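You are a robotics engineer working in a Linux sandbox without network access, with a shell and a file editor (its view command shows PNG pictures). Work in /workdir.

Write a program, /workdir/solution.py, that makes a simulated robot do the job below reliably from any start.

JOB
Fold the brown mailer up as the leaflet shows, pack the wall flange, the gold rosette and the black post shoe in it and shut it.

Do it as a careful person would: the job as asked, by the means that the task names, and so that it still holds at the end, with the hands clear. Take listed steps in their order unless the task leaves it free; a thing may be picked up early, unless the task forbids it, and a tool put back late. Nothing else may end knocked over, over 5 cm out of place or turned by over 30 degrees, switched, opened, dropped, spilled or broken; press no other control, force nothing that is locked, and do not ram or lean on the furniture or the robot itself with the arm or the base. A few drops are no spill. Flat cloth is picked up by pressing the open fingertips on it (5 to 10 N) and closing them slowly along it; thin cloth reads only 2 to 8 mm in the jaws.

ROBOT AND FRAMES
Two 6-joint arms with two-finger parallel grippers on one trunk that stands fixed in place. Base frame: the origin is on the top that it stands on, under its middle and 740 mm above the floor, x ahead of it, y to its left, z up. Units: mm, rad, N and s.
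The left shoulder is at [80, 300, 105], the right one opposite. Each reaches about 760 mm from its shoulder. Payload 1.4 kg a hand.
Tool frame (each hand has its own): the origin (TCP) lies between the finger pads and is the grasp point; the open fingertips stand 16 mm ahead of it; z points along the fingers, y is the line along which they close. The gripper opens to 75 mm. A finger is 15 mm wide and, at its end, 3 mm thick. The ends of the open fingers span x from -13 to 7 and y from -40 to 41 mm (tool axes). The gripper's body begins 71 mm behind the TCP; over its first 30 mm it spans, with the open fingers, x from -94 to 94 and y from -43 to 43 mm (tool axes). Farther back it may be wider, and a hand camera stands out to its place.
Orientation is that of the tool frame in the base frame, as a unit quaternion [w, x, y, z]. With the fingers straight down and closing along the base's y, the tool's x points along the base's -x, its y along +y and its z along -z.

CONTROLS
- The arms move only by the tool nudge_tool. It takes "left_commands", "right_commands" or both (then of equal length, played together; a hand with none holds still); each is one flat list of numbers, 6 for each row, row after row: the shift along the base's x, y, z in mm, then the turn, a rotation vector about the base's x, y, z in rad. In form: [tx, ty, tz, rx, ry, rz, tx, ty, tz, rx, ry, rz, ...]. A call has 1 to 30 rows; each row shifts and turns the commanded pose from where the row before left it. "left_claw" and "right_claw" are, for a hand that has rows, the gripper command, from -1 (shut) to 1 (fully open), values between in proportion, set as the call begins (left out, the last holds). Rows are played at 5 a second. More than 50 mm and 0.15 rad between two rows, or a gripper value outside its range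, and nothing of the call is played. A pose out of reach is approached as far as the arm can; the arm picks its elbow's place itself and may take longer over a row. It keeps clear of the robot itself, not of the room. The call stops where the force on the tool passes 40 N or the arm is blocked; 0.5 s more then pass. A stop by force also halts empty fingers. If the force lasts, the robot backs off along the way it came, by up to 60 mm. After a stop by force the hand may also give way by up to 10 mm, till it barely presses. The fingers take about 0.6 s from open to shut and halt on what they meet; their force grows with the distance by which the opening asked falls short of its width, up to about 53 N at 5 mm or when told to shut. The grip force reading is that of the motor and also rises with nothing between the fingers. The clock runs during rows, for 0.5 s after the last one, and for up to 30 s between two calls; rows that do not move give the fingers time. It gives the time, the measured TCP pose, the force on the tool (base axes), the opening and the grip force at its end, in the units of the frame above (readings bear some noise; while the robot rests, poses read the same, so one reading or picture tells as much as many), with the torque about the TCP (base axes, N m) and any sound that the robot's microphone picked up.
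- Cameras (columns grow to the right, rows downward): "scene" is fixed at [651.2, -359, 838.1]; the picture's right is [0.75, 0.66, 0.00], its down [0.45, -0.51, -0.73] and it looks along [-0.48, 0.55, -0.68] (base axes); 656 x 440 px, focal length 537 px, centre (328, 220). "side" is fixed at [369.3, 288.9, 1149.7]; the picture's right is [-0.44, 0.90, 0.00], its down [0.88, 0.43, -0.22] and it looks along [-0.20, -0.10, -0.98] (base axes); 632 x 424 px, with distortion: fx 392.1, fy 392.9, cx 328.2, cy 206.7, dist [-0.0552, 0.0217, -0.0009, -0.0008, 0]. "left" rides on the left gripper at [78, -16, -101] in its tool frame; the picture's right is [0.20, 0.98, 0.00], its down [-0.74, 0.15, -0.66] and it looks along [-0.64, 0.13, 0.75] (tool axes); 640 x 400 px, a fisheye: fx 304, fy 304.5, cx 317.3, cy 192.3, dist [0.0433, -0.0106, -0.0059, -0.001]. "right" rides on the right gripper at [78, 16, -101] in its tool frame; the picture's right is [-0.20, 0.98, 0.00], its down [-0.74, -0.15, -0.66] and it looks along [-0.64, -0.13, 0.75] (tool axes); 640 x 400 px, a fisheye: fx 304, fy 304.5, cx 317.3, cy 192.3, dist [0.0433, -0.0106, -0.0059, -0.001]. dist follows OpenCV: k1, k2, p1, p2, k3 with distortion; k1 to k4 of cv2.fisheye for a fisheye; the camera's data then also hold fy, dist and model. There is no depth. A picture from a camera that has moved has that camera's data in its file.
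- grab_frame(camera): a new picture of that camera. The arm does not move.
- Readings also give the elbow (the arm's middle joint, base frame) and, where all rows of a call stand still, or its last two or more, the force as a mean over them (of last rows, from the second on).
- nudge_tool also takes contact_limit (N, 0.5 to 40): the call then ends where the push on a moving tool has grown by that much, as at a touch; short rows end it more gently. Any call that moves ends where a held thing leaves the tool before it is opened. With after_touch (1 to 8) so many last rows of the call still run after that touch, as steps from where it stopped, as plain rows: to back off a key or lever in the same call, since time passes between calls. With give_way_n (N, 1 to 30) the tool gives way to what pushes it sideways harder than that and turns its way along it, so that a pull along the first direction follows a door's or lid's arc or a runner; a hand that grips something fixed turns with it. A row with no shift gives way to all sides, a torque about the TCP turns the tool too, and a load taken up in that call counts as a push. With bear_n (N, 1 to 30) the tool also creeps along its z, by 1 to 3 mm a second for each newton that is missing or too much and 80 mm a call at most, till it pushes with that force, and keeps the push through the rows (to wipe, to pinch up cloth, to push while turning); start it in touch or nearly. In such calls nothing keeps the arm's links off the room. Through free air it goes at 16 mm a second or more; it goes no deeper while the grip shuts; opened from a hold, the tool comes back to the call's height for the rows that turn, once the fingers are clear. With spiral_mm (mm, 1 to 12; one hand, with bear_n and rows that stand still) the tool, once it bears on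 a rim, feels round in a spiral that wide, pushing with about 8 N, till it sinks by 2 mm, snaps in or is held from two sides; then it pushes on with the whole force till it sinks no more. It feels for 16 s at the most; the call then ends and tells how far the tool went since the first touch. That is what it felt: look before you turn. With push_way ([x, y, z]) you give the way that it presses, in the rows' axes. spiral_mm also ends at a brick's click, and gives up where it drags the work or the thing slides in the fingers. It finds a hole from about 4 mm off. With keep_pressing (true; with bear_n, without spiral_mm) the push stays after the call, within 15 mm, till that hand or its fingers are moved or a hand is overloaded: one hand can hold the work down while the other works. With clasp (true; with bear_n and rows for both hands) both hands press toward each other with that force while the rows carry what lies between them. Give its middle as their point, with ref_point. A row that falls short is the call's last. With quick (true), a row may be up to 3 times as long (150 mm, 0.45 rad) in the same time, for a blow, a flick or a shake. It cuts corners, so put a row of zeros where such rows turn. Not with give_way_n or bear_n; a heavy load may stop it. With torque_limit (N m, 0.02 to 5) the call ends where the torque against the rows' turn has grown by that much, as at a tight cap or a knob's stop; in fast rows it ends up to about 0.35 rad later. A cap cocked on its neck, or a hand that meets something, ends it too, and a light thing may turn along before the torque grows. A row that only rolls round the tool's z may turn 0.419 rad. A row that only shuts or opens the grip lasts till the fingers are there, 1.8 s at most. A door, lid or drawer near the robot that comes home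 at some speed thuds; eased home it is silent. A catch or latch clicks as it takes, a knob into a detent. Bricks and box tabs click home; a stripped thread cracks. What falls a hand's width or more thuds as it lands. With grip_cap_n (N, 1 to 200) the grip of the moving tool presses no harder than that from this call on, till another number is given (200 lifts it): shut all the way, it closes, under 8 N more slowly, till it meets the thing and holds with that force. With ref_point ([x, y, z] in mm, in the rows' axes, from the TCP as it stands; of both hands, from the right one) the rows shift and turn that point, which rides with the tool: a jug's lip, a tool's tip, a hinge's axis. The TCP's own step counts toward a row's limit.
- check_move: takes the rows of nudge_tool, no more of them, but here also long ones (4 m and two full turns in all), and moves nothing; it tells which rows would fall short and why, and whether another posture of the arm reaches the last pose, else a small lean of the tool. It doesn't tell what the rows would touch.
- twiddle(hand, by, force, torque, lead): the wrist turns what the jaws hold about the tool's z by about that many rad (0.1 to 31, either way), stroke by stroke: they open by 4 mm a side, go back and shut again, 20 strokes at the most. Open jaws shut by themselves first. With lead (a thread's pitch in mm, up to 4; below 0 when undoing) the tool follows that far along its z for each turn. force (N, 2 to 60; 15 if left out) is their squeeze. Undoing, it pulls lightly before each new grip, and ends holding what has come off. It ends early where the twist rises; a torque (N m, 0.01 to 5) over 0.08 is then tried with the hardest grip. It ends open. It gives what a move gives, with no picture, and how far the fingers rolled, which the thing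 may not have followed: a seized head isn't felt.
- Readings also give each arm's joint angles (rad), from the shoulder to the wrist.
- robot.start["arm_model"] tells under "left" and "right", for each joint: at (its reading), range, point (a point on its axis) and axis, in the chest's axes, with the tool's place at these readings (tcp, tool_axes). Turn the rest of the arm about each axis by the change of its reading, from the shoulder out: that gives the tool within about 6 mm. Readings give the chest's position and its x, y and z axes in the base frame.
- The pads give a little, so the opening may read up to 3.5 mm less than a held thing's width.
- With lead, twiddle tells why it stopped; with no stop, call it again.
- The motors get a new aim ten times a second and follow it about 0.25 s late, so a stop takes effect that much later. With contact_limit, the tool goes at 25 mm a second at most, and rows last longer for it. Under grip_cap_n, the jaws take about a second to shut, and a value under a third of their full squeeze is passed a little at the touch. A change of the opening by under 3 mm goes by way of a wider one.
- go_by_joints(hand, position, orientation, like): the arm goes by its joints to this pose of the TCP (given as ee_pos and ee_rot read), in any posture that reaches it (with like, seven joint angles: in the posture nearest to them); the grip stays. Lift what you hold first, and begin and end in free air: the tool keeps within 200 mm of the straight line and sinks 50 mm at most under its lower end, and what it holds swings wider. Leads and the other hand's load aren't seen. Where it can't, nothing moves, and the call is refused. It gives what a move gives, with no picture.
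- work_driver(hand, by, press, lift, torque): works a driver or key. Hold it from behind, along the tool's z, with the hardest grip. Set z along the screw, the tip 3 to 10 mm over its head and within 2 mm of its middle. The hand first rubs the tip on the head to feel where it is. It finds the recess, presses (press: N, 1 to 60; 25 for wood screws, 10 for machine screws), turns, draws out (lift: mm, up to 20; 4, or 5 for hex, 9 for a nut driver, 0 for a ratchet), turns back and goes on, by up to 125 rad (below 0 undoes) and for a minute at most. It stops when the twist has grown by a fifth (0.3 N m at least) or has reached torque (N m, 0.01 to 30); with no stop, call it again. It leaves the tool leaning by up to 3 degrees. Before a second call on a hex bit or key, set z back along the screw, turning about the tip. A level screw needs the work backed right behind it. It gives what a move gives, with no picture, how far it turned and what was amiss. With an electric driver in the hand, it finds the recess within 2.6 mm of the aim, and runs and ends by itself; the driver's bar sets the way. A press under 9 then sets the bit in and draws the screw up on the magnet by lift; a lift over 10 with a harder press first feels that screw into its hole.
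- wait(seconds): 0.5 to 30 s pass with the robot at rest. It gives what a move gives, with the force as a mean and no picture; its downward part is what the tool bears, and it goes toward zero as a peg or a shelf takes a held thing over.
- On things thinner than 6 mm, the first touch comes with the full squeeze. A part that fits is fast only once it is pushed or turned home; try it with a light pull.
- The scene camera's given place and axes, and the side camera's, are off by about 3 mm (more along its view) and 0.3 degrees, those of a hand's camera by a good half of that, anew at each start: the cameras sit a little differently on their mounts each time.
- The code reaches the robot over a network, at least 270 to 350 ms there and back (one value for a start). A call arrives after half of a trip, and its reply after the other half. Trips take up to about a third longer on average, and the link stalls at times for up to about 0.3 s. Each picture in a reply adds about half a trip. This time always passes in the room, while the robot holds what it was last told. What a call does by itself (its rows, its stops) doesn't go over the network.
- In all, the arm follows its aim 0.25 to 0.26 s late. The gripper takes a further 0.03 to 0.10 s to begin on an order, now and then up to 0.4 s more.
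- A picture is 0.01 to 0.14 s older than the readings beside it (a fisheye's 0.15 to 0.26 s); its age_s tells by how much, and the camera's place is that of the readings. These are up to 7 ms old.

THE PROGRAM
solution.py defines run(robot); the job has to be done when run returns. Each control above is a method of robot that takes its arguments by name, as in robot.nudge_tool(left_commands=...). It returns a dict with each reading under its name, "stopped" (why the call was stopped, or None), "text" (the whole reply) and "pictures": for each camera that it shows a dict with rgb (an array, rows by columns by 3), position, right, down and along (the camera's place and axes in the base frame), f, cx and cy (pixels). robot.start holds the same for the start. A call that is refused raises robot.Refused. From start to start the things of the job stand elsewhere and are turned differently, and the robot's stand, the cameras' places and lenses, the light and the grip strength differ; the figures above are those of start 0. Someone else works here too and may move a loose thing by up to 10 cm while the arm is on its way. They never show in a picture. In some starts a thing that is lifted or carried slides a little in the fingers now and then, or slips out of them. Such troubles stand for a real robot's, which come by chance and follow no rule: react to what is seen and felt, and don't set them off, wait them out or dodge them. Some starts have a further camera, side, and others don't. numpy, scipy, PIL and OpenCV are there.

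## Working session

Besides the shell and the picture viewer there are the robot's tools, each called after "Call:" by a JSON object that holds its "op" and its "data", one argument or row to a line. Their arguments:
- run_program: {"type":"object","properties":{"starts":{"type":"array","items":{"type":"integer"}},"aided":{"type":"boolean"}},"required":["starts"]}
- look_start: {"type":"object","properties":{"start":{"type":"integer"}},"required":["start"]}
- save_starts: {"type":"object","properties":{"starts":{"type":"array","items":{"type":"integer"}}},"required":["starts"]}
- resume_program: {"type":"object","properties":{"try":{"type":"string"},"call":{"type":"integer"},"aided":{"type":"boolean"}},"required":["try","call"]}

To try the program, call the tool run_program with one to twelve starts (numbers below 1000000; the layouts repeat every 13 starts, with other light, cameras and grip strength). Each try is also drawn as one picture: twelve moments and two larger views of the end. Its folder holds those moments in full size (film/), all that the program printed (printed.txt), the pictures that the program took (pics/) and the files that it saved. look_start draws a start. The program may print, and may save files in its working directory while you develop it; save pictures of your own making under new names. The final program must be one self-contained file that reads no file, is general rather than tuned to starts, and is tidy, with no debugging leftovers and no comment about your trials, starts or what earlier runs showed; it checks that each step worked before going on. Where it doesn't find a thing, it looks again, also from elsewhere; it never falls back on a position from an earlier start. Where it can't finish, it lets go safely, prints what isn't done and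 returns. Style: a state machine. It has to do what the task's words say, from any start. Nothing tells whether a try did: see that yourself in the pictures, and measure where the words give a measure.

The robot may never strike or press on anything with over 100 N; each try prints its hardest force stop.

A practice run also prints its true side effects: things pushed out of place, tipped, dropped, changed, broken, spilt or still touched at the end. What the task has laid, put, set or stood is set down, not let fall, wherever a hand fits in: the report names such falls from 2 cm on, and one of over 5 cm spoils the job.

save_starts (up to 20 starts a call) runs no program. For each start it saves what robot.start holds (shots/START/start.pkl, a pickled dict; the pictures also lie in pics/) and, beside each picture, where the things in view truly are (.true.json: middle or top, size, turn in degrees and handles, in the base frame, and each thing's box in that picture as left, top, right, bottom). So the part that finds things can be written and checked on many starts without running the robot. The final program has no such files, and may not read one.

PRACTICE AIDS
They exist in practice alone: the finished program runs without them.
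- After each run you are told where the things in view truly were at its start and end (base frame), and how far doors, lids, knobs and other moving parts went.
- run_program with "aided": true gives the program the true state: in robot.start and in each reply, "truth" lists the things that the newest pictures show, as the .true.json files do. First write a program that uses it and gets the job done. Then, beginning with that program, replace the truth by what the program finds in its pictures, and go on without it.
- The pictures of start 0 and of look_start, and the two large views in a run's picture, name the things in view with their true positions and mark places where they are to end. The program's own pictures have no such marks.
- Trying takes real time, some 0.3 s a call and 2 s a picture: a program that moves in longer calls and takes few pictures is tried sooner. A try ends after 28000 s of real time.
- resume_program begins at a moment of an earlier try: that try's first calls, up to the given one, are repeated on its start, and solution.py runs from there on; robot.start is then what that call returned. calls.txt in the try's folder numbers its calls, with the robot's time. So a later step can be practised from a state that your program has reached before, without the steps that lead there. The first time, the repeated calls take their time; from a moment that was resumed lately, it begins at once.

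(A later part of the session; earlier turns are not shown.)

```bash
cd /workdir; sed -n 1,420p src/m6_ops.py
```

```text
# ------------------------------------------------------------------------------- folding steps

LID_STATION = (130, 0, -90)         # where the back wall is best raised
MAIN_STATION = (225, 0, -90)        # and where both hands reach all of the mailer
UPRIGHT = 93.0      # where a long wall stops, with its ears on the base
FLAP_LENGTH = {"front": 70.5, "back ear": 52.0, "front ear": 52.0, "inner": 69.0}
FLAP_SPOTS = {"front": (-78, -45, 45, 78), "back ear": (0,), "inner": (0,)}     # along the hinge


def backed(pose, distance):
    """The hand drawn back along its fingers."""
    return pose @ shift((0, 0, -distance))


def raised(pose, height):
    return shift(height * EZ) @ pose


def flap_angle(angles, name):
    """The slope of a flap that lies on the table; an inner wall hangs on three creases."""
    if kind(name) == "inner":
        return sum(angles[part, name[1]] for part in ("outer", "top", "inner"))
    return angles[name]


def approach(job, way, opening, needed=slice(None)):
    """Take the hand to where a stroke begins and look at the mailer once more from there."""
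    body, hand, planned = job.body, way.hand, job.world.pose @ way.poses
    job.latest = (hand, planned[-1])
    job.undo.append(partial(withdraw, job, hand))
    body.travel(hand, planned[0], opening)
    job.eyes.confirm(hand)
    poses = job.world.pose @ way.poses
    moved = norm((poses - planned)[:, :3, 3]).max()
    if moved > 25:
        raise Setback("the mailer is not where it was")
    if moved > 6:
        body.move(hand, poses[0])
    pushes = [Push(pose, -press * EZ) for pose, press in zip(poses, way.how.get("press", [0] * len(poses)))]
    if not body.can_reach(hand, pushes[needed]):
        raise Setback("the stroke is out of reach")
    return poses


def withdraw(job, hand):
    """Let go of the card, wherever the hand is, and get clear of it."""
    body, arm = job.body, job.body.arms[hand]
    if body.planner.free_margin(hand, arm.q) < 10:
        body.play({hand: [arm.q]})
        if not arm.loaded:
            body.grip({hand: max(arm.opening + 12, 30)})
        back_off(job, hand)


def back_off(job, hand, *path):
    """Leave the card along a path; with none, or if that is out of reach, by the freest of a few short ways."""
    body, arm = job.body, job.body.arms[hand]

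    def merit(path):
        q, margin = arm.solve(path)
        return body.planner.free_margin(hand, q).sum() + min(30 * margin.min(), 0)

    def short_ways():
        pose = arm.pose
        outward = (pose - job.world.pose)[:3, 3] * (1, 1, 0)
        back, outward = -pose[:3, 2], outward / norm(outward)
        paths = [shift(np.outer((15, 30, 50), way / norm(way))) @ pose @ turn(EY, tilt * np.arange(1, 4) / 3)
                 for way in (back, EZ, back + EZ, outward + EZ, outward + 3 * back, outward + back) for tilt in (0, 15, -15)]
        yield from sorted(paths, key=merit, reverse=True)[:5]

    for way in itertools.chain([path] if path and arm.solve(np.array(path))[1].min() > -1 else [], short_ways()):
        with suppress(Setback):
            body.move(hand, *way, step=25)
            return
        if body.planner.free_margin(hand, arm.q) > 10:
            return
    raise Setback("the hand cannot get clear of the card")


def prise_step(world, name):
    """One fingertip presses on the crease, the other nips the flap's edge, and the hand rolls over."""
    panel, span = PANELS[name], FLAP_LENGTH[kind(name)] * cos(flap_angle(world.angles, name))
    opening = min(75.0, span + 15)
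    inset = np.clip(opening - span - 5, 1, 5)
    ways = []
    for hand, spot, side, tilt, roll in itertools.product(HANDS, FLAP_SPOTS[kind(name)], (1, -1), (0, 15, 30), (46, 40, 34)):
        pivot = panel.hinge + spot * panel.axis - inset * panel.out + CARD / 2 * EZ
        level = hand_at(pivot + opening / 2 * panel.out, EZ, side * panel.axis, tilt)
        keys = [(raised(level, 45), opening, world.angles)]
        keys += [(turn(panel.axis, a, pivot) @ level, opening, world.having({name: world.angles[name] + a})) for a in (0, roll)]
        keys.append((raised(backed(keys[-1][0], 20), 25), opening, world.angles))
        ways.append(stroke(hand, keys, (name, panel.parent, "base"), (46 - roll) / 2 + tilt / 8, press=(0, 25, 25, 0), footing=pivot,
                           name=name, level=level, pivot=pivot, opening=opening, span=span, roll=roll))
    return Step(f"prise up the {kind(name)}", prise, [ways], [world.having({name: a}) for a in (20, 50)],
                -12 * (flap_angle(world.angles, name) > 12))


def prise(job, way):
    name, level, pivot, opening, span = (way.how[key] for key in ("name", "level", "pivot", "opening", "span"))
    approach(job, way, opening, slice(-1))
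    body, arm, box, panel, hand = job.body, job.body.arms[way.hand], job.world.pose, PANELS[name], way.hand
    inward = -np.sign(level[:3, 1] @ panel.out)
    force = -25 * EZ - 2 * box[:3, :3] @ panel.out
    bolder = min(job.failures, 2)
    down = shift(1.5 * bolder * panel.out) @ turn(panel.axis, -3.5 - bolder, pivot) @ level
    down = raised(down, body.touch_down(hand, box @ down))
    body.move(hand, Push(box @ down, force, 0.45 * inward * opening * EY), step=12)
    down = shift((span / 2 - 2 - (down[:3, 3] - panel.hinge) @ panel.out) * panel.out) @ down
    body.move(hand, *[Push(box @ down, force, 0.45 * inward * span * EY)] * 4, opening=span - 4, grip_cap_n=25)
    body.grip({hand: 0}, 16)
    if arm.opening < span - 12:
        body.move(hand, box @ down, box @ raised(down, 30), opening=opening)
        raise Setback("the fingertip missed the flap's edge")
    pivot = down[:3, 3] - span / 2 * panel.out
    rolled = [box @ turn(panel.axis, a + bolder, pivot) @ down for a in np.linspace(7, way.how["roll"] + 3.3, 8)]
    body.play({hand: [body.aim_for(hand, Push(pose, share * force, inward * span / 2 * EY))
                      for pose, share in zip(rolled, np.linspace(1, 0.55, 8))]})
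    body.wait(4)
    body.move(hand, *[Push(rolled[-1], -12 * EZ, inward * span / 2 * EY)] * 2, rolled[-1], opening=span + 10, grip_cap_n=60)
    job.world.angles[name] = set_after(job.world.angles[name] + way.how["roll"])
    back_off(job, hand, backed(rolled[-1], 12), raised(backed(rolled[-1], 20), 25))


def hold_on(name, point, heading, side):
    """The hand on the flat blank with a point of a panel between its pads and its wrist off along heading."""
    panel = PANELS[name]
    up = cos(heading) * panel.out + sin(heading) * panel.axis
    return hand_at(panel.hinge + point[0] * panel.out + point[1] * panel.axis, up, side * cross(up, EZ))


def clasping(hand, name, hold, states, opening=24.0, approach=45.0, touched=(), penalty=0.0, **how):
    """A stroke in which the hand takes a panel between its pads and leads it through these hinge angles."""
    poses = [unfold(angles)[name] @ hold for angles in states]
    keys = [(backed(poses[0], approach), opening, states[0]), (poses[0], opening, states[0])]
    keys += [(pose, 3.0, angles) for pose, angles in zip(poses[1:], states[1:])]
    return stroke(hand, keys, (name, *touched), penalty, name=name, hold=hold, opening=opening, approach=approach, **how)


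def flap_holds(name, overlap):
    """Ways to hold a flap that stands up from the table, with how far the hand is tilted."""
    depth = FLAP_LENGTH[kind(name)] - overlap
    return [(hold_on(name, (depth, spot), 0, side) @ turn(EY, -tilt), tilt)
            for spot in FLAP_SPOTS[kind(name)] for side in (1, -1) for tilt in (0, 15, 30)]


def crease_step(world, name, rest):
    """Take a raised flap between the pads and bend it so far that it springs back to rest, or part of that way."""
    panel, length, slope = PANELS[name], FLAP_LENGTH[kind(name)], world.angles[name]
    ways = []
    for (askew, penalty), part in itertools.product(((0, 0), (14, 0), (26, 0), (36, 3), (45, 10)), (False, True)):
        first, last = slope + askew, 108 if part else held_for(rest)
        overlap = min(26, (length * sin(slope) - 6) / sin(first))
        if not 42 < first < 100 or overlap < 8 or (part and slope > 52):
            continue
        opening = overlap * np.tan(np.radians(askew)) + 19
        edge = [length * (cos(a) * panel.out + sin(a) * EZ) for a in (slope, first)]
        inward = cos(first) * EZ - sin(first) * panel.out
        offset = shift(edge[0] - edge[1] + (opening / 2 - 9) * inward)
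        states = [world.having({name: a}) for a in (first, (first + last) / 2, last)]
        for hand, (hold, tilt) in itertools.product(HANDS, flap_holds(name, overlap)):
            poses = [unfold(angles)[name] @ hold for angles in states]
            keys = [(backed(offset @ poses[0], 40), opening, world.angles), (offset @ poses[0], opening, world.angles)]
            keys += [(pose, CARD, angles) for pose, angles in zip(poses, states)]
            ways.append(stroke(hand, keys, (name,), penalty + 7 * part + tilt / 8, name=name, hold=hold,
                               opening=opening, first=first, last=last))
    return Step(f"fold the {kind(name)}", crease, [ways], [world.having({name: a}) for a in (slope, 60, 100, 140)], 2)


def crease(job, way):
    body, world, hand = job.body, job.world, way.hand
    name, hold, last = way.how["name"], way.how["hold"], way.how["last"]
    astride, goal = approach(job, way, way.how["opening"])[1:3]
    get_round(job, hand, astride)
    body.move(hand, *blend(astride, goal, 4), opening=0, grip_cap_n=60)
    if body.arms[hand].opening > CARD:
        body.squeeze(hand)
    check_pads(job, hand, CARD)
    world.angles[name] = way.how["first"]
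    lead(job, hand, name, hold, {name: last}, press=8 if name == "front" else 3.5)
    body.wait(5)
    lead(job, hand, name, hold, {name: set_after(last)})
    if name == "front" and last > 120:      # the side flaps have bent the ears back
        world.angles.update({("front ear", s): -20.0 for s in (1, -1)})
    let_go(job, hand)


def get_round(job, hand, pose):
    """Bring the open fingers in on both sides of a piece of card."""
    job.body.move(hand, pose, step=20)
    if (pose - job.body.arms[hand].pose)[:3, 3] @ pose[:3, 2] > 8:
        raise Setback("a fingertip has landed on the card's edge")


def pinch(job, hand, thickness, force=60):
    """Close the pads, lightly at first."""
    job.body.grip({hand: 0}, 15)
    job.body.squeeze(hand, force)
    check_pads(job, hand, thickness)


def check_pads(job, hand, thickness):
    if abs(job.body.arms[hand].opening + 0.7 - thickness) > 1.0 + thickness / 6:
        let_go(job, hand, 25 + thickness)
        raise Setback("the card is not between the pads")


def lead(job, hand, name, hold, goal, press=0.0, **options):
    """Lead the held panel to other hinge angles."""
    world = job.world
    steps = int(max(abs(goal[k] - world.angles[k]) for k in goal) // 8) + 1
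    states = [world.having({k: world.angles[k] + (a - world.angles[k]) * (i + 1) / steps for k, a in goal.items()})
              for i in range(steps)]
    job.body.move(hand, *[Push(world.pose @ unfold(a)[name] @ hold, -press * EZ) for a in states], **options)
    world.angles.update(goal)


def let_go(job, hand, opening=26.0, distance=45.0):
    body = job.body
    body.grip({hand: opening})
    pose = body.arms[hand].pose
    back_off(job, hand, backed(pose, distance / 2), backed(pose, distance))


# ------------------------------------------------------------------------ holding and sliding

def wall_holds(world, s, **how):
    """Ways to take a finished side wall, three layers thick, from above."""
    ways = []
    for hand, y, camera, tilt in itertools.product(HANDS, (-32, -15, 10), (-EY, EY), (0, 20, 35, 50)):
        pose = hand_at(vec(s * 95, y, 44), EZ, camera, tilt * -camera[1])
        keys = [(backed(pose, 45), 36, world.angles), (pose, 36, world.angles)]
        ways.append(stroke(hand, keys, side_wall(s), tilt / 20 + (y < -20), opening=36.0, thickness=10.0, **how))
    return ways


def sliding_holds(world):
    """Ways to take hold of something that stands up from the mailer, to slide it by.

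    A flap is held a little farther folded than it stands, since any bending back takes set out of its crease."""
    angles, ways = world.angles, []
    for s in (1, -1):
        if is_locked(angles, s):
            ways += wall_holds(world, s)
    if ways:
        return ways
    for name in ["front"] + [("back ear", s) for s in (1, -1) if angles["back"] < 8]:
        if 55 < angles[name] < 105:
            ways += [clasping(hand, name, hold, [world.having({name: angles[name] + 4})], penalty=tilt / 8, thickness=CARD)
                     for hand in HANDS for hold, tilt in flap_holds(name, 26)]
    return ways


def take_hold(job, way):
    """Close the pads on an upright wall; returns the hand's pose in the mailer's axes."""
    body, world, hand = job.body, job.world, way.hand
    hold = approach(job, way, way.how["opening"])[-1]
    get_round(job, hand, hold)
    pinch(job, hand, way.how["thickness"], 40)
    pose = body.arms[hand].pose
    world.place[:2] += ((pose - hold)[:3, 3] @ hold[:3, 1]) * hold[:2, 1]
    return way.poses[-1]


def slide(path, job, way):
    """Slide the mailer through the places of a path."""
    hold = take_hold(job, way)
    path = path.copy()
    path[:, 2] = np.unwrap(path[:, 2], period=360)
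    path[1:-1] = (path[:-2] + 2 * path[1:-1] + path[2:]) / 4
    job.body.move(way.hand, *[Push(on_table(place) @ hold, -0.5 * EZ) for place in path[1:]], step=18)
    job.world.place = (path[-1] + (0, 0, wrap(path[-1, 2]) - path[-1, 2]))
    let_go(job, way.hand, way.how["opening"])


def pressing_ways(world, s, steepest=4):
    """Ways to pin the blank to the table with the open fingertips, on the flap of one side."""
    spots = [(("outer", s), 140)] + [(("inner", s), x) for x in (185, 215)]
    ways = []
    for hand, (name, x), heading, tilt in itertools.product(HANDS, spots, range(0, 360, 45), (0, 25)):
        if unfold(world.angles)[name][2, 2] > cos(steepest):
            pose = hand_at(vec(s * x, 0, CARD), EZ, vec(cos(heading), sin(heading), 0), tilt)
            keys = [(raised(pose, 60), 50, world.angles), (pose, 50, world.angles)]
            ways.append(stroke(hand, keys, [(part, s) for part in ("outer", "top", "inner")], tilt / 8,
                               press=(0, 18), footing=pose[:3, 3]))
    return ways


def press_down(job, way):
    pose = approach(job, way, 50)[1]
    job.body.move(way.hand, Push(raised(pose, job.body.touch_down(way.hand, pose)), -18 * EZ), step=15)


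def right_mailer(job, way):
    """Bring a mailer that may have tipped over backwards down again by a side flap, and hold it till it is at rest."""
    body, pose = job.body, job.world.pose @ way.poses[-1]
    body.travel(way.hand, raised(pose, 110), 50)
    body.move(way.hand, raised(pose, 40), Push(pose, -8 * EZ), step=8)
    body.wait(2)
    body.move(way.hand, pose, raised(pose, 15), raised(pose, 60), step=8)


def lift_off(job, way):
    pose = job.body.arms[way.hand].pose
    job.body.move(way.hand, pose, raised(pose, 15), raised(pose, 60), step=20)


# --------------------------------------------------------------------------- ears and back wall

def front_ear_step(world, s, rest):
    """Take a front ear from above and swing it in, all the way or, where the wrist runs out, part of it."""
    name, ways = ("front ear", s), []
    first = world.angles[name]
    for hand, side, tilt, last in itertools.product(HANDS, (1, -1), (0, 8, 15, 30), (80, 100, held_for(rest))):
        part = last < 120
        if not (part and first > 25):
            hold = hold_on(name, (34, s * 10), s * (90 - tilt), side)
            states = [world.having({name: a}) for a in np.linspace(first, last, 5)]
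            ways.append(clasping(hand, name, hold, states, penalty=5 * part + 2 * (last < 90), last=last, thickness=CARD))
    sweep = [world.having({name: a}) for a in (first, 45, 90)]
    return Step("fold in a front ear", fold_front_ear, [ways, pressing_ways(world, -s)], sweep, 2 * (first > 25))


def clasp(job, way):
    """Close the pads on a panel as it stands; returns the hold in the panel's axes."""
    get_round(job, way.hand, approach(job, way, way.how["opening"])[1])
    pinch(job, way.hand, CARD)
    return way.how["hold"]


def fold_front_ear(job, way, holder):
    name, last = way.how["name"], way.how["last"]
    press_down(job, holder)
    hold = clasp(job, way)
    lead(job, way.hand, name, hold, {name: last})
    job.body.wait(5)
    lead(job, way.hand, name, hold, {name: set_after(last)})
    let_go(job, way.hand)
    lift_off(job, holder)


def back_wall_ways(world, sides, swings, spots, press):
    """Take a folded back ear from above. The hand swings the wall up by it until it leans clear of the lid;
    from there, pressing the ear down levers the wall upright while the ear turns between the pads.

    A spot on the ear is given by how far it is out from the wall and up from the wall's crease."""
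    ways, first = [], world.angles["back"]
    for hand, s, side, lean, swing, (out, up) in itertools.product(HANDS, sides, (1, -1), (38, 44, 52), swings, spots):
        name, middle = ("back ear", s), min(first + swing, UPRIGHT)

        def key(back, leaning):
            angles = world.having({name: 90, "back": back})
            return unfold(angles)[name] @ backed(hold_on(name, (out, s * (29.5 - up)), s * (leaning - back), side), -10), CARD, angles

        keys = [key(back, lean - middle + back) for back in np.linspace(first, middle, 3)]
        keys += [key(back, lean) for back in np.linspace(middle, UPRIGHT, 3)[1:]]
        keys[:1] = [(backed(keys[0][0], away), 24, keys[0][2]) for away in (50, 0)]
        if out * sin(middle) - up * cos(middle) > 13:
            ways.append(stroke(hand, keys, (name,), (UPRIGHT - middle) / 10, press=[0, 0, 8, 8, press, press], name=name,
                               hold=inverse(unfold(keys[-1][2])[name]) @ keys[-1][0], opening=24.0, lean=lean, swing=swing, up=up))
    return ways


def back_wall_step(world):
    sweep = [world.having({"back": a}) for a in (8, 30, 92)]
    return Step("raise the back wall", raise_back_wall, [back_wall_ways(world, (1, -1), (50, 60, 70), ((42, 24), (41, 35), (38, 46)), 14)], sweep)


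def swing_back_wall(job, way):
    body, hand = job.body, way.hand
    clasp(job, way)
    poses = job.world.pose @ way.poses
    legs = [[Push(pose, -press * EZ) for pose in blend(a, b, 3)] for a, b, press in zip(poses[1:], poses[2:], way.how["press"][2:])]
    body.move(hand, *legs[0], *legs[1])
    body.grip({hand: 0}, 16)
    body.move(hand, *legs[2], *legs[3], legs[3][-1], step=15)
    job.world.angles.update({way.how["name"]: 90, "back": UPRIGHT})


def raise_back_wall(job, way):
    """The crease takes more set the longer it is held, and needs all of it to carry the lid."""
    swing_back_wall(job, way)
    job.body.move(way.hand, Push(job.world.pose @ way.poses[-1], -18 * EZ), step=15)
    job.body.wait(28)
    job.body.squeeze(way.hand)
    ease_back_wall(job, way)
    let_go(job, way.hand)


def ease_back_wall(job, way):
    """Lead the wall back to where it rests: let go, it would snap back and tip the mailer over."""
    lead(job, way.hand, way.how["name"], way.how["hold"], {"back": 49}, press=2)


# ---------------------------------------------------------------------------------- side walls

def side_hand(s, x, z, lean, tilt, opening):
    """The hand across a side wall with its inner fingertip at x, z; it leans out and tilts to the front."""
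    up, across = vec(s * sin(lean), 0, cos(lean)), vec(s * cos(lean), 0, -sin(lean))
    return hand_at(vec(s * x, np.interp(x, (160, 220), (16, 38)), z) + opening / 2 * across, up, -EY, tilt)


def roll_in_step(world, s):
    """Scoop the flap up with shut fingers, open them across it and fold the inner wall down between them;
    then squeeze its tabs over the base and press them into their slots with the palm."""
    upright, tilt = world.having({"back": 87}), 40
    scoop = world.angles["outer", s] < 25
    ways = []
    for hand, low, high, early in itertools.product(HANDS, (45, 30), (45, 35, 25), (0, 15, 30) if scoop else (0,)):
        # (x, z, lean, tilt, opening) of the hand; (outer wall, inner wall's slope) that go with it
        course = [((268, 50, low, early, 0), (0, 20)), ((252, 6, low, early, 0), (0, 20)),
                  ((233, 7, low, early, 0), (0, 20)), ((222, 42, low, early, 0), (4, 42)),
                  ((199, 78, (low + high) / 2, (early + tilt) / 2, 0), (17, 62)), ((162, 99, high, tilt, 0), (40, 86)),
                  ((118, 108, high, tilt, 68), (66, 108))]
        if not scoop:
            course = [((x, z, high, tilt, 75), (55, 160)) for x, z in ((140, 135), (118, 100))]
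        course += [((82, 98, high, tilt, 68), (89, 128)), ((52, 72, 26, tilt, 62), (89, 185)),
                   ((58, 40, 17, tilt, 50), (89, 222)), ((73, 28, 8, tilt, 30), (89, 245)), ((90, 27, 1, tilt, 9), (90, 270))]
        keys = [(side_hand(s, *at), at[4], {**upright, ("outer", s): outer, ("top", s): (slope - outer) / 2, ("inner", s): (slope - outer) / 2})
```

```bash
cd /workdir; ./L 086 15608 187 193 | cut -c1-900 | head -40; ./L 086 15608 212 216 | cut -c1-900 | head -30; ./F 086 15608 259 266
```

```text
--- /workdir/runs/086_start15608
  u 187 riri ok  197/319  left  0.2s
  = 187 t360 look (199,112,68) err 2,-2,0.5  front=58 LBe=58
> 187 crease 14 right m12 front first=94 last=156 [ 45. -86.  35.]
  . 188 travel<approach R (34,-64,74.0)(34,-102,76.7) u(-.26,.07,.96) F(-4,1,-3) w37.8 g0 
  u 189 ri FAIL  21/67  left  0.1s
  u 191 riscsi ok  366/534  left  0.3s
  . 192 right hand would fall short: row 5 (row 5: the arm would meet the other arm; short by 13.0 mm and 0.279 rad; no clear posture reaches the last pose from here; it does with the tool t
!! 192 Setback in folding up the front wall and the back ears: the stroke is out of reach.
--- /workdir/runs/086_start15608
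  . 212 travel<approach R (57,-95,77.4)(56,-110,66.0) u(-.50,-.51,.71) F(-5,3,-1) w19.1 g0 
  . 213 travel<approach R (59,-94,71.0)(59,-110,60.0) u(-.50,-.50,.71) F(-2,0,-0) w19.1 g0 
  u 214 ri ok  32/64  left  0.1s
  . 215 right hand would fall short: row 5 (row 5: the arm would meet the other arm; short by 9.0 mm and 0.175 rad; no clear posture reaches the last pose from here; it does with the tool tu
!! 215 Setback in folding up the front wall and the back ears: the stroke is out of reach.
  . 216 withdraw<unwind R (59,-93,71.1)(59,-108,60.2) u(-.50,-.49,.71) F(-2,2,-1) w19.1 g0 
259 ririscsi ok  593/877 ['front'] left  1.4s
259 t499 look (202,114,68) err 5,0,0.3  front=54 LBe=59
> 259 crease 7 right m10 front first=80 last=156 [-45. -86.  34.]
260 travel<approach R (-58,-74,75.6)(-58,-106,70.0) F(-1,-0,1) w31.9 g0 
261 ri ok  46/87  left  0.1s
262 right hand would fall short: row 5 (row 5: the arm would meet the robot's body; short by 3.0 mm and 0.07 rad; no clear posture reaches the last pose from here; it does with the tool turned by [0.035, 0.262, 0.0] rad about the base axes)
263 get_round<crease R (-45,-73,39.1)(-45,-104,33.6) F(0,-1,1) w31.9 g0 
264 crease R (-42,-62,50.3)(-42,-65,49.9) F(-0,-1,0) w2.7 g53 
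265 lead<crease R (-40,-15,32.1)(-40,-17,34.6) F(2,-1,10) w3.0 g53 {'right hand out of reach': "row 11 (row 11: the arm would meet the robot's body; short by 7.0 mm and 0.122 rad)"}
!! 265 Setback in folding up the front wall and the back ears: a move was stopped.
```

```bash
cd /workdir; cat dev/r1.py | head -40; cat dev/ed.py; cat dev/h3.py
```

```text
"""replay of a tracker update of a run"""
import sys; sys.path.insert(0,'/workdir/dev')
import os; os.environ['OMP_NUM_THREADS']='1'
cwd=os.getcwd(); os.chdir('/tmp')
import h3
from d import *
import d
os.chdir(cwd)
def jobat(run,start,n):
    D=f'/workdir/runs/{run:03d}_start{start}'; k=max(x for x in (int(os.path.basename(f)[1:-4]) for f in glob.glob(D+'/j*.pkl')) if x<=n)
    return pickle.load(open(f'{D}/j{k:03d}.pkl','rb')),D
def pic(j,D,n):
    p=pickle.load(open(f'{D}/p{n:03d}.pkl','rb'))
    for h,a in armsof(p['read']).items(): j.body.arms[h].q=a.q; j.body.arms[h].opening=a.opening
    v=View(j.eyes.cameras[p['cam']],p['pic'],j.body.arms); v.rgb=p['pic']['rgb']; v.n=n; v.truth=p['truth']; return v
def upd(run,start,n,count,s=''):
    """job as before update n, its last count views, ranges, true world"""
    j,D=jobat(run,start,n); st,cov,ranges,_=pickle.load(open(f'{D}/u{n:03d}{s}.pkl','rb')); T=j.eyes.tracker; T.state=st; T.covariance=cov
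    N=[k for k in range(n+1) if os.path.exists(f'{D}/p{k:03d}.pkl')][-count:]; V=[pic(j,D,k) for k in N]; t=World(); seen=set()
    for v in V: seen|=note(t,v.truth or [])
    return j,V,ranges,t,seen
def show(j,V,cols=2,scale=.8,angles=None,out='/workdir/v/a.png'): sheet([draw(v,j.world.place,angles or j.world.angles,label=f'{v.n} {v.camera.name}') for v in V],cols,out,scale)
import os; os.chdir('/workdir')
def sub(f,a,b,n=1):
    s=open(f).read(); assert s.count(a)>=1,(f,a); assert n==0 or s.count(a)==n,(f,a,s.count(a)); open(f,'w').write(s.replace(a,b))
def cut(f,a,b,new):
    s=open(f).read(); i=s.index(a); j=s.index(b,i) if b else len(s); open(f,'w').write(s[:i]+new+s[j:])
H,M1,M2,M3,P,M4,M5,EY,M6,M7=['src/'+x for x in('m0_head.py','m1_arm.py','m2_mailer.py','m3_sight.py','m3b_parts.py','m4_plan.py','m5_body.py','m5_eyes.py','m6_ops.py','m7_job.py')]
"""dev harness for the whole program: logging, estimate against truth, pickles for resuming"""
import sys,traceback,os
os.environ['OMP_NUM_THREADS']='1'; os.environ['OPENBLAS_NUM_THREADS']='1'
sys.path.insert(0,'/workdir/dev')
from d import *
import d
cv2.setNumThreads(1)
LOG=open('log.txt','w'); T0=time.time()
def log(*a): print(*a,file=LOG,flush=True)
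class Stop(BaseException): pass
def tips(j,h):
    a=j.body.arms[h]; B=np.eye(4) if j.world.place is None else j.world.pose; P=inverse(B)@a.pose; t=carry(P,np.array([[0,a.opening/2,0],[0,-a.opening/2,0]]))
    f=lambda v,d=0:','.join(f'{x:.{d}f}' for x in v)
    return f"{h[0].upper()} ({f(t[0,:2])},{t[0,2]:.1f})({f(t[1,:2])},{t[1,2]:.1f}) u({f(-P[:3,2],2).replace('0.','.')}) F({f(B[:3,:3].T@a.force)}) w{a.opening:.1f} g{j.body.reply.get(h+'_grip_force',0):.0f}"
def desc(ch): return ' | '.join(f'{w.hand} m{w.merit:.0f} '+' '.join(short(v) if k=='name' else f'{k}={v:.0f}' for k,v in w.how.items() if k=='name' or np.isscalar(v) and k not in('opening','approach','thickness','span','part'))+f' {w.poses[1][:3,3].round()}' for w in ch)
def callers():
    f=sys._getframe(); N=[]
    while f:
        if '/src/' in f.f_code.co_filename and 'm5_body' not in f.f_code.co_filename or f.f_code.co_name in('travel','park'): N.append(f.f_code.co_name)
        f=f.f_back
    return '<'.join(N[:2])
class Spy:
    def __init__(s,r): s.r=r; s.n=0; s.start=dict(r.start); s.Refused=r.Refused; s.last=r.start; s.true=World(); s.seen=set(); s.tilt=0; s.job=None; s.tt={}; s.take(r.start)
    def take(s,r):
        T=r.get('truth') or []; s.seen|=note(s.true,T)
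        for t in T:
            s.tt[t['name']]=t
            if t['name']=='brown mailer': s.tilt=t['tilt']
    def __getattr__(s,n):
        def f(**k):
            if time.time()-T0>s.limit: raise Stop('wall time')
            r=getattr(s.r,n)(**k); s.n+=1; s.text=r['text']
            if 'left_ee_pos' in r: s.last=r
            if n=='nudge_tool':
                s.seen=set()
                ex={a:str(b)[:110] for a,b in r.items() if b and('out of reach' in a or a=='stopped' or 'sound' in a or 'heard' in a)}
                b=s.job.body; c=b.clicks; b.read(r); b.clicks=c; log('  .',s.n,callers(),*[tips(s.job,h) for h in HANDS if h+'_commands' in k],ex or '')
            if n=='check_move' and 'fall short' in r['text']: log('  .',s.n,r['text'][:300])
            if n=='grab_frame':
                c=k['camera']; p=r['pictures'][c]; s.take(r)
                pickle.dump(dict(cam=c,tag=callers(),pic=p,truth=r.get('truth'),read={a:b for a,b in s.last.items() if a not in('pictures','truth','text')}),open(f'p{s.n:03d}.pkl','wb'))
            return r
        return f
def state(j,tag):
    w,t=j.world,S.true
    if w.place is None: return
    free=free_hinges(w.angles); A=[]
    for n in HINGES:
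        a=w.angles[n]
        if n in S.seen and abs(a-t.angles[n])>4 and (n in free or abs(a-t.angles[n])>12): A.append(f'{short(n)}={a:.0f}/{t.angles[n]:.0f}!')
        elif abs(a)>3 and n in free: A.append(f'{short(n)}={a:.0f}'+('' if n in S.seen else '?'))
    e='' if 'base' not in S.seen else 'err %.0f,%.0f,%.1f'%(*(w.place-t.place)[:2],wrap(w.place[2]-t.place[2]))
    log(f"  = {S.n} t{S.last['time_s']:.0f} {tag} ({w.place[0]:.0f},{w.place[1]:.0f},{wrap(w.place[2]):.0f})",e,f'TILT {S.tilt}' if abs(S.tilt)>2 else '',*A)
def wrapm(cls,name,after):
    old=getattr(cls,name)
    def f(s,*a,**k):
        r=old(s,*a,**k); after(s,r,*a,**k); return r
    setattr(cls,name,f)
def _upd(s,views,ranges,places=None,old=Tracker.update):
    before=list(ranges); t=time.process_time(); snap=(s.state,s.covariance.copy(),dict(ranges),S.n)
    ok=old(s,views,ranges,places); am,tot=s.support(views,1.5)
    log('  u',S.n,''.join(v.camera.name[:2] for v in views),'ok' if ok else 'FAIL','search' if places is not None else '',f'{tot:.0f}/{am:.0f}',[short(n) for n in before] or '','left',[short(n) for n in ranges] or '',f'{time.process_time()-t:.1f}s')
    pickle.dump(snap,open(f'u{S.n:03d}{"s" if places is not None else ""}.pkl','wb'))
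    return ok
def _fp(views,name,spots,old=d.find_part):
    spot,fit=old(views,name,spots); t=S.true.parts.get(name)
    log('  p',S.n,''.join(v.camera.name[:2] for v in views),name,spot,f'{fit:.2f}','' if t is None else f'err {spot-t}'); return spot,fit
wrapm(Eyes,'look',lambda s,r,*a:state(S.job,'look'))
wrapm(Eyes,'survey',lambda s,r,**k:(state(S.job,'survey'),log('  cal',*[f'{np.degrees(a.offsets[:6])} {a.offsets[6:]}' for a in s.body.arms.values()])))
def _rt(s,r,hand,goal):
    q=[s.arms[hand].q]+r; m=s.free_margin(hand,np.vstack([q[0]]+[along(a,b,np.arange(1,31)/30) for a,b in zip(q,q[1:])]))
    if m.min()<min(0,m[0]-4,m[-1]-4): log('!! ROUTE',S.n,hand,f'{m[0]:.0f} {m.min():.0f} {m[-1]:.0f}')
wrapm(Planner,'route',_rt)
class J(Job):
    def advance(s):
        r=s.body.robot; s.body.robot=None; rep=s.body.reply; s.body.reply={k:v for k,v in rep.items() if k not in('pictures',)}; s.undo=[]
        pickle.dump(s,open(f'j{S.n:03d}.pkl','wb')); s.body.robot=r
        if s.state!=getattr(s,'old',None): log('##',S.n,s.state.name,f"t{S.last['time_s']:.0f} wall{time.time()-T0:.0f} cpu{time.process_time():.0f}"); s.old=s.state
        if s.state.name==S.until: raise Stop('until')
        if 30<abs(S.tilt): raise Stop('tipped')
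        super().advance()
    def attempt(s,run,ways,sweep=()):
        if isinstance(run,partial): P=run.args[0][-1]; log('>',S.n,'slide',ways[0].hand,short(ways[0].how.get('name','wall')),f'({P[0]:.0f},{P[1]:.0f},{wrap(P[2]):.0f})')
        else: log('>',S.n,run.__name__,f'{s.body.planner.rate([[x] for x in ways],s.world.place[None])[0][0]:.0f}',desc(ways))
        super().attempt(run,ways,sweep)
def main(robot,limit=1500,until=None,setbacks=14,resume=None,hook=None):
    global S
    d.print=lambda *a:log('!!',S.n,*a); Tracker.update=_upd; d.find_part=_fp
    S=Spy(robot); S.limit=limit; S.until=until; d.MOST_SETBACKS=setbacks
    start=int(os.getcwd().split('start')[-1].split('_')[0])
    if robot.start['time_s']<1: j=J(S)
    else:
        f=resume[start]; f=f'/workdir/runs/{f[0]:03d}_start{start}/j{f[1]:03d}.pkl'; j=pickle.load(open(f,'rb')); j.body.robot=S; S.n=resume[start][1]; S.last=j.body.reply; j.old=None; j.setbacks=0; j.visits.clear()
    S.job=j
    try:
        if hook: hook(j)
        j.run()
    except Stop as e: log('STOP',e)
    except Exception as e: log('CRASH',traceback.format_exc()[-1500:])
    log('END',S.n,j.state.name,f"t{S.last['time_s']:.0f} wall{time.time()-T0:.0f} cpu{time.process_time():.0f} setbacks {j.setbacks} rss{__import__('resource').getrusage(0).ru_maxrss//1000}")
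```

```bash
cd /workdir; sed -n 420,830p src/m6_ops.py
```

```text
        keys = [(side_hand(s, *at), at[4], {**upright, ("outer", s): outer, ("top", s): (slope - outer) / 2, ("inner", s): (slope - outer) / 2})
                for at, (outer, slope) in course]
        keys.append((side_hand(s, 82, 27, 4, tilt, 30) @ shift((0, 0, -70)), 30, keys[-1][2]))
        ways.append(stroke(hand, keys, side_wall(s), (90 - low - high) / 6, s=s, openings=[key[1] for key in keys]))
    holds = wall_holds(world, -s) if is_locked(world.angles, -s) else back_wall_ways(world, (-s,), (90,), ((36, 50), (33, 55)), 8)
    return Step("roll in a side wall", roll_in, [ways, holds], [{**upright, ("outer", s): a} for a in (15, 45)])


def roll_in(job, way, holder):
    """The long walls must stand within a few degrees of upright: else their ears hold the wall's top up."""
    body, world, hand, s, openings = job.body, job.world, way.hand, way.how["s"], way.how["openings"]
    if "name" in holder.how:
        lead(job, holder.hand, holder.how["name"], clasp(job, holder), {"back": 88.5}, press=6)
        job.undo.append(partial(ease_back_wall, job, holder))
        job.eyes.tracker.loosen({"back": 4, "lid": 3, holder.how["name"]: 3})
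    else:
        hold_down(job, holder)
    poses, clicks = approach(job, way, openings[0], slice(-1)), body.clicks
    legs = zip(openings[1:], [blend(a, b, 4) for a, b in zip(poses, poses[1:-1])])
    for opening, alike in itertools.groupby(legs, key=lambda leg: leg[0]):
        body.move(hand, *[pose for _, leg in alike for pose in leg], opening=opening * (opening > 10), step=20, grip_cap_n=60)
    for _ in range(4):
        if body.arms[hand].opening > 10.5:
            body.grip({hand: body.arms[hand].opening + 4})
            body.grip({hand: 0})
    astride, locked = poses[-2], press_home(body, hand, poses[-2], clicks)
    if locked:
        world.angles.update(dict.fromkeys(side_wall(s), 90.0), back=85.0)
        job.undo = [partial(withdraw, job, h) for h in (holder.hand, hand)]
    body.play({hand: [body.aim_for(hand, raised(astride, -9))]}, step=20)
    body.grip({hand: 30})
    back_off(job, hand, poses[-1] @ shift((0, 0, 75)), poses[-1])
    if not locked:
        world.angles.update({("outer", s): 52.0, ("top", s): 40.0, ("inner", s): 70.0})
        raise Setback("the tabs did not click home")
    release(job, holder)


def press_home(body, hand, astride, clicks):
    """Bear on the wall's top with the palm while the pads lightly keep its tabs in line with their slots, then let it slip down.

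    Tells whether the tabs have clicked since there were so many clicks."""
    force = 33.0

    def press(opening=None):
        aim = body.aim_for(hand, Push(raised(astride, -10), -force * EZ, (13, 0, -87)))
        body.play({hand: [aim] * 5}, opening and {hand: opening}, step=10)
        return force + (-4 if body.reply["stopped"] else np.clip(34 - norm(body.arms[hand].force), -3, 4))

    for grip in (10, 10, 16):
        body.move(hand, *[raised(astride, -3)] * 3, opening=15)
        body.grip({hand: 0}, grip)
        for opening in (None, None, None, 12.5):
            if body.clicks < clicks + 2:
                force = press(opening)
        if body.clicks >= clicks + 2:
            break
    press(14)
    return body.clicks > clicks


def hold_down(job, holder):
    job.body.move(holder.hand, Push(job.world.pose @ take_hold(job, holder), -10 * EZ))


def release(job, holder):
    """Take the load off a holding hand before it lets go."""
    job.body.play({holder.hand: [job.body.arms[holder.hand].q]})
    let_go(job, holder.hand, holder.how["opening"])


def flap_steps(world):
    """The steps that may come next in folding up the front wall and the back ears."""
    angles, steps = world.angles, []
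    flaps = [name for name in ("front", ("back ear", 1), ("back ear", -1)) if angles[name] < 79]
    for name in flaps[:1] if "front" in flaps and sliding_holds(world) else flaps:
        onward = dict(outcome=world.having({name: 88.0}), station=LID_STATION)
        if angles[name] < 42:
            steps.append(replace(prise_step(world, name), **onward))
        if angles[name] > 12:
            steps.append(replace(crease_step(world, name, 93 if name == "front" else 91), **onward))
    return steps


def ear_steps(world):
    """The steps that may come next in folding in the front ears and lifting the side flaps' ends off the table."""
    angles, sides = world.angles, [s for s in (1, -1) if not is_locked(world.angles, s)]
    if angles["front"] < 79 and all(angles["front ear", s] < 25 for s in (1, -1)):
        return [crease_step(world, "front", 93)]
    return ([front_ear_step(world, s, 90) for s in sides if angles["front ear", s] < 80]
            + [prise_step(world, ("inner", s)) for s in sides if flap_angle(angles, ("inner", s)) < 9 and angles["front ear", -s] >= 80])


# ------------------------------------------------------------------------------------- packing

def round_part(heading, tilt):
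    """The hand round a part that stands on the origin."""
    return hand_at(vec(0, 0, 2.5 + 7.5 * sin(abs(tilt))), EZ, vec(cos(heading), sin(heading), 0), tilt)


def pick_ways(world, name, tilt):
    """Ways to take a part from where it lies; their poses are given in the base frame."""
    ways = []
    for hand, heading in itertools.product(HANDS, range(0, 360, 15)):
        pose = shift(world.parts[name]) @ round_part(heading, tilt)
        centres, radii = hand_spheres(hand, 75)
        centres = carry(pose, centres)
        gaps = [cylinder_gap(centres, at, PARTS[other].width / 2, at[2] + PARTS[other].height) - radii
                for other, at in world.parts.items() if other != name]
        gap = min(np.min(gaps, initial=AMPLE), card_gap(world.angles, carry(inverse(world.pose), centres), radii))
        ways.append(Stroke(hand, np.array([raised(pose, 55), pose]), min(AMPLE, 8 + gap), dict(part=name)))
    return ways


def pack_step(planner, name):
    """Beside a side wall the hand leans inwards to fit, and the part comes down on its inner edge first."""
    world, part, ways = planner.world, PARTS[name], []
    x, y = part.berth
    leaning = shift((x, y, CARD)) @ turn(EY, -15 * np.sign(x), (-np.sign(x) * part.width / 2, 0, 0))
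    for tilt in 29 + 0.62 * y + np.arange(-9, 4, 3):
        picks = pick_ways(world, name, tilt)
        hands = [hand for hand in HANDS if planner.rate([[pick for pick in picks if pick.hand == hand]], np.zeros((1, 3)))[0][0] > 5]
        for hand, skew in itertools.product(hands, (-8, 0, 8)):
            pose = leaning @ round_part(skew - 90, tilt)
            keys = [(shift(offset) @ pose, part.width + 6, world.angles) for offset in ((0, -0.7 * (y + 15), 90), 40 * EZ, 0 * EZ)]
            ways.append(stroke(hand, keys, ("base",), part=name, tilt=tilt))
    return Step(f"pack the {name}", pack, [ways], [world.angles])


def pack(job, way):
    body, hand, name = job.body, way.hand, way.how["part"]
    pick_up(job, hand, name, way.how["tilt"])
    poses = approach(job, way, 75)
    check_load(job, hand, name)
    body.move(hand, poses[1], raised(poses[2], 8), step=25)
    body.move(hand, poses[2], raised(poses[2], -3), step=6)
    check_load(job, hand, name)
    body.arms[hand].loaded = False
    job.world.parts[name] = carry(job.world.pose, vec(*PARTS[name].berth, CARD)[None])[0]
    body.grip({hand: PARTS[name].width + 6})
    body.move(hand, raised(poses[2], 10), poses[1], poses[0], step=25)


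def pick_up(job, hand, name, tilt):
    body, world, planned = job.body, job.world, job.world.parts[name]
    picks = [pick for pick in pick_ways(world, name, tilt) if pick.hand == hand]
    poses = body.planner.rate([picks], np.zeros((1, 3)))[1][0][0].poses
    job.latest = (hand, poses[-1])
    body.travel(hand, poses[0], 75)
    job.eyes.confirm_part(hand, name)
    over, around = shift(world.parts[name] - planned) @ poses
    job.put_back = partial(put_back, job, hand, name, around)
    job.undo.append(job.put_back)
    body.move(hand, over, raised(around, 20), step=20)
    height = body.touch_down(hand, raised(around, -3)) - 3
    if height > 5:
        raise Setback(f"a fingertip has landed on the {name}")
    body.move(hand, raised(around, height + 1))
    body.grip({hand: 0}, 20)
    body.squeeze(hand, 45)
    check_load(job, hand, name)
    body.arms[hand].loaded = True
    body.move(hand, raised(around, 10), over, step=20)
    check_load(job, hand, name)


def has_load(arm, name):
    return abs(arm.opening + 1.5 - PARTS[name].width) < 6


def check_load(job, hand, name):
    if not has_load(job.body.arms[hand], name):
        raise Setback(f"the {name} is not between the pads")


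def put_back(job, hand, name, around):
    """Set a part that is still held down where it came from; one that is gone has to be found again."""
    body, arm = job.body, job.body.arms[hand]
    if arm.loaded and has_load(arm, name):
        body.travel(hand, raised(around, 55))
        body.move(hand, raised(around, 10), around, raised(around, -2), step=12)
    elif job.world.holds(job.world.parts[name][None])[0] and not arm.loaded:
        return
    else:
        job.world.parts[name] = arm.pose[:3, 3] * (1, 1, 0)
    arm.loaded = False
    job.unsure.add(name)
    if norm(arm.pose[:3, 3] - around[:3, 3]) < 30:
        body.move(hand, around, around, raised(around, 55), opening=75, step=20)


# ------------------------------------------------------------------------------------ shutting

def lid_slope(angles):
    return 180 - angles["back"] - angles["lid"]


def sloping(angles, slope):
    return {**angles, "lid": 180 - angles["back"] - slope}


def flap_is_inside(angles):
    """Whether the tuck flap's tip is behind the front wall. Outside, it and the lid would spring well away from it."""
    return lid_slope(angles) < 13 or carry(unfold(angles)["tuck"], vec(0, 301, 0)[None])[0, 1] > -78


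def lid_flap_steps(world, name, last):
    """Take the tuck flap or a wing of the upright lid by its edge and break its crease, best with the mailer held."""
    if name == "tuck":
        holds = [((32, s * 56), s * heading) for s in (1, -1) for heading in (70, 80, 90)]
    else:
        holds = [((38, name[1] * 3), -name[1] * heading) for heading in (25, 40, 55)]
    ways = []
    states = [world.having({name: a}) for a in np.linspace(world.angles[name], last, 5)]
    for hand, (spot, heading), side, lid in itertools.product(HANDS, holds, (1, -1), (0, -8)):
        course = states[:1] + [{**angles, "lid": angles["lid"] + lid} for angles in states[1:]]
        ways.append(clasping(hand, name, hold_on(name, spot, heading, side), course, penalty=-lid / 2,
                             last=last, lid=course[-1]["lid"]))
    step = Step(f"fold the {kind(name)}", fold_lid_flap, [ways], states, -15)
    return [replace(step, roles=[ways, wall_holds(world, 1) + wall_holds(world, -1)], worth=0), step]


def fold_lid_flap(job, way, holder=None):
    name, last, lid = way.how["name"], way.how["last"], job.world.angles["lid"]
    if holder:
        hold_down(job, holder)
    hold = clasp(job, way)
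    lead(job, way.hand, name, hold, {name: last, "lid": way.how["lid"]}, press=3 if holder else 7)
    job.body.wait(5)
    lead(job, way.hand, name, hold, {name: set_after(last), "lid": lid}, press=2)
    let_go(job, way.hand)
    if holder:
        release(job, holder)


def cupping(angles, name, spot, reach, opening, side, tilt, skew=0.0, gap=0.0):
    """The open hand round the outside of a crease: one fingertip on the flap, reach from the crease and at spot
    along it, the other a gap away from the flap's parent, skew farther along."""
    panel, poses, angle = PANELS[name], unfold(angles), angles[name]
    behind = np.sqrt((opening - 2) ** 2 - skew ** 2 - (reach * sin(angle) + gap) ** 2) - reach * cos(angle)
    root = panel.hinge + spot * panel.axis - CARD / 2 * EZ
    flap = carry(poses[name], np.array([root + reach * panel.out]))[0]
    parent = carry(poses[panel.parent], np.array([root + skew * panel.axis - behind * panel.out - gap * EZ]))[0]
    up = cross(flap - parent, poses[name][:3, :3] @ panel.axis)
    camera = cross(up, flap - parent)
    return hand_at((flap + parent) / 2, up / norm(up), side * camera / norm(camera), tilt) @ shift((-7.5 * np.sign(tilt), 0, 0))


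def wing_ways(world, s, course):
    """Strokes in which a hand comes from the side, cups a wing's crease, follows a course and leaves to the side again.

    Each row of the course gives the lid's slope, and where the front fingertip is: as on a wing at this angle,
    this far out from its crease and this far along."""
    name, hand, ways = ("wing", s), RIGHT if s > 0 else LEFT, []
    states = [sloping(world.having({name: max(wing, 90)}), slope) for slope, wing, *_ in course]
    for tilt, (skew, opening) in itertools.product((30, 40, 50, 60), ((0, 49), (15, 52), (25, 55))):
        poses = [cupping({**angles, name: wing}, name, -s * depth, reach, opening, -s, tilt, -s * skew)
                 for angles, (_, wing, reach, depth) in zip(states, course)]
        first, last = (unfold(angles)["lid"][:3, :3] for angles in (states[0], states[-1]))
        keys = [(shift(first @ vec(s * out, 0, -back)) @ poses[0], opening, world.angles) for out, back in ((70, 12), (35, 10))]
        keys += [(shift(first @ vec(0, 0, -3)) @ poses[0], opening, states[0])]
        keys += [(pose, opening, angles) for pose, angles in zip(poses[1:], states[1:])]
        keys += [(shift(last @ vec(s * out, 0, -15)) @ poses[-1], opening, states[-1]) for out in (10, 70)]
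        ways.append(stroke(hand, keys, (name, "lid"), name=name, tilt=tilt, skew=skew, opening=opening))
    return ways


def overbend_step(world, s):
    """Bend a wing in farther, with the mailer held. Wings that stand wide open would wedge it out from between the hands."""
    course = [(lid_slope(world.angles), wing, 41, 12) for wing in (96, 104, 112, 96)]
    return Step("overbend a wing", overbend, [wing_ways(world, s, course), wall_holds(world, -s)], [world.angles])


def overbend(job, way, holder):
    body, hand = job.body, way.hand
    hold_down(job, holder)
    poses = approach(job, way, way.how["opening"])
    body.move(hand, *poses[1:4], step=10)
    body.insist({hand: poses[4:5]})
    body.wait(5)
    body.move(hand, *poses[5:], step=15)
    job.world.angles[way.how["name"]] = set_after(110)
    release(job, holder)


def wings_step(world):
    """Each hand holds a wing in with one fingertip and brings the lid down with the other. Once the wings are
    between the walls, the hands roll up and take the lid so low that it cannot spring back far enough to free them."""
    slopes = np.linspace(lid_slope(world.angles), 42, 4)
    course = list(zip(slopes, (108, 108, 105, 99), [41] * 4, (17, 12, 8, 5)))
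    course += [(32, 72, 32, 6), (20, 58, 28, 6), (36, 58, 28, 6), (54, 58, 28, 6)]
    sweep = [sloping(world.having({("wing", s): 90 for s in (1, -1)}), slope) for slope in slopes]
    return Step("bring the wings in", bring_wings_in, [wing_ways(world, s, course) for s in (1, -1)], sweep)


def bring_wings_in(job, *ways):
    body = job.body
    for way in reversed(ways):
        approach(job, way, way.how["opening"])
    poses = {way.hand: job.world.pose @ way.poses for way in ways}
    body.move_both({hand: path[1:2] for hand, path in poses.items()})
    body.move_both({hand: [path[2]] * 4 + list(path[3:8]) for hand, path in poses.items()}, step=8)
    body.wait(5)
    body.move_both({hand: path[8:] for hand, path in poses.items()}, step=15)
    job.world.angles.update(sloping(job.world.angles, 52) | {("wing", s): 88.0 for s in (1, -1)})


def pinning_ways(world):
    """Ways to pin the mailer to the table with the shut fingertips on a side wall's top."""
    ways = []
    for (hand, s), lean, tilt in itertools.product(((RIGHT, 1), (LEFT, -1)), (30, 40), (0, 15)):
        pose = shift((0, -36, 0)) @ side_hand(s, 94, 75.5 + 7.5 * sin(tilt), lean, tilt, 0)
        keys = [(shift((s * out, 0, up)) @ pose, 0, world.angles) for out, up in ((35, 45), (0, 0))]
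        ways.append(stroke(hand, keys, [(part, s) for part in ("outer", "top", "inner", "wing", "front ear")],
                           tilt / 5 + lean / 10, press=(0, 16), s=s, lean=lean, tilt=tilt))
    return ways


def tuck_step(world):
    """The open hand cups the lid's front edge, folds the flap under and lowers its tip behind the front wall.
    Then the hand moves forward, and its rear finger presses the lid home. The lid draws the back wall upright."""
    first, back = lid_slope(world.angles), world.angles["back"]
    # the lid's slope, the back wall's and the flap's angles, the front fingertip's reach and the rear one's gap
    course = [(first, back, world.angles["tuck"], 48, 8), (min(first, 58), back, 80, 48, 9), (min(first, 56), back, 110, 48, 8),
              (41, 88, 115, 47, 2), (32, 89, 114, 43, 0), (25, 90, 107, 36, 0), (18, 90, 100, 26, 0)]
    states = [sloping(world.having({"back": wall, "tuck": flap}), slope) for slope, wall, flap, *_ in course]
    ways = []
    for (hand, s), spot, lean in itertools.product(((RIGHT, 1), (LEFT, -1)), (0, 15, 30), (35, 42, 50)):
        poses = [cupping(angles, "tuck", s * spot, reach, 70, s, lean, gap=gap) for angles, (*_, reach, gap) in zip(states, course)]
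        keys = [(raised(poses[0], height), 70, states[0]) for height in (45, 12)] + list(zip(poses[1:], [70] * 6, states[1:]))
        for slope, y in ((14, 192), (7, 205), (0, 205)):
            angles = sloping(world.having({"back": 89, "tuck": 85}), slope)
            rear = carry(unfold(angles)["lid"], vec(s * spot, y, 0)[None])[0]
            keys.append((hand_at(rear - 37 * EY, EZ, s * EX, lean) @ shift((-7.5, 0, 0)), 75, angles))
        ways.append(stroke(hand, keys, ("tuck", "lid"), spot / 10, spot=spot, lean=lean))
    return Step("tuck the flap in", tuck_in, [ways, pinning_ways(world)], states)


def pin(job, holder):
    """Pin the mailer down by a side wall; returns what lets go of it again."""
    body, hand = job.body, holder.hand
    beside, wall = approach(job, holder, 0)
    wall = raised(wall, body.touch_down(hand, wall))
    body.move(hand, Push(wall, -16 * EZ - 2 * holder.how["s"] * job.world.pose[:3, 0]), step=15)
    return partial(body.move, hand, wall, raised(wall, 8), beside, step=20)


def tuck_in(job, way, holder):
    body, hand = job.body, way.hand
    unpin = pin(job, holder)
    poses = approach(job, way, 70)
    body.move(hand, poses[1])
    body.insist({hand: poses[2:8]})
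    body.grip({hand: 75})
    body.move(hand, *[Push(pose, -force * EZ, (7.5, 37 * SIGN[hand], 0)) for pose, force in zip(poses[8:], (9, 8, 10))], step=8)
    body.wait(8)
    body.move(hand, raised(poses[-1], 15), raised(poses[-1], 70), step=15)
    unpin()
    job.world.angles.update(sloping(job.world.having({"back": 89.0}), 0), tuck=83.0)


def reopen_step(world):
    """Put the shut fingers under a flap that has stayed outside, and lift the lid until the flap can pass over the front wall."""
    states, ways = [sloping(world.angles, slope) for slope in np.linspace(lid_slope(world.angles), 58, 4)], []
    for (hand, s), lean, tilt, out in itertools.product(((RIGHT, 1), (LEFT, -1)), (45, 55), (0, 20, 40), (14, 24, 34)):
        up = vec(s * sin(lean), 0, cos(lean))
        poses = [hand_at(carry(unfold(angles)["tuck"], vec(s * 82, 237 + out, 0)[None])[0] - 22 * up - 8 * EZ, up, -EY, tilt)
                 for angles in states]
        keys = [(backed(raised(poses[0], -8), away), 0, states[0]) for away in (60, 0)]
        keys += [(pose, 0, angles) for pose, angles in zip(poses[1:], states[1:])]
        keys.append((backed(raised(poses[-1], -12), 60), 0, states[-1]))
        ways.append(stroke(hand, keys, ("tuck",), out / 5 + (55 - lean) / 4, lean=lean, tilt=tilt, out=out))
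    return Step("lift the lid again", reopen, [ways, pinning_ways(world)], states)


def reopen(job, way, holder):
    body, hand, unpin = job.body, way.hand, pin(job, holder)
    poses = approach(job, way, 0)
    body.move(hand, *poses[1:-1], step=12)
    body.wait(5)
    body.move(hand, raised(poses[-2], -12), poses[-1], step=20)
    unpin()
    job.world.angles.update(sloping(job.world.angles, 46))


def shut_step(world):
    """Press the lid down with the shut fingertips."""
    states = [sloping(world.angles, slope) for slope in (lid_slope(world.angles), 0)]
    ways = []
    for (hand, s), heading, tilt in itertools.product(((RIGHT, 1), (LEFT, -1)), range(0, 360, 45), (0, 15, 30)):
        poses = [hand_at(carry(unfold(angles)["lid"], vec(0, 215, 0)[None])[0] + 7.5 * sin(tilt) * EZ, EZ,
                         vec(cos(heading), sin(heading), 0), tilt) for angles in states]
        keys = [(backed(poses[0], 35), 0, states[0])] + list(zip(poses, (0, 0), states))
        ways.append(stroke(hand, keys, ("tuck", "lid"), tilt / 10, press=(0, 5, 12), heading=heading, tilt=tilt))
    return Step("press the lid shut", shut, [ways], states)


def shut(job, way):
    body, hand = job.body, way.hand
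    poses = approach(job, way, 0)
    body.move(hand, poses[1], Push(poses[2], -12 * EZ), step=10)
    body.wait(6)
    body.move(hand, poses[2], poses[1], poses[0], step=15)
    job.world.angles.update(sloping(job.world.angles, 0))
```

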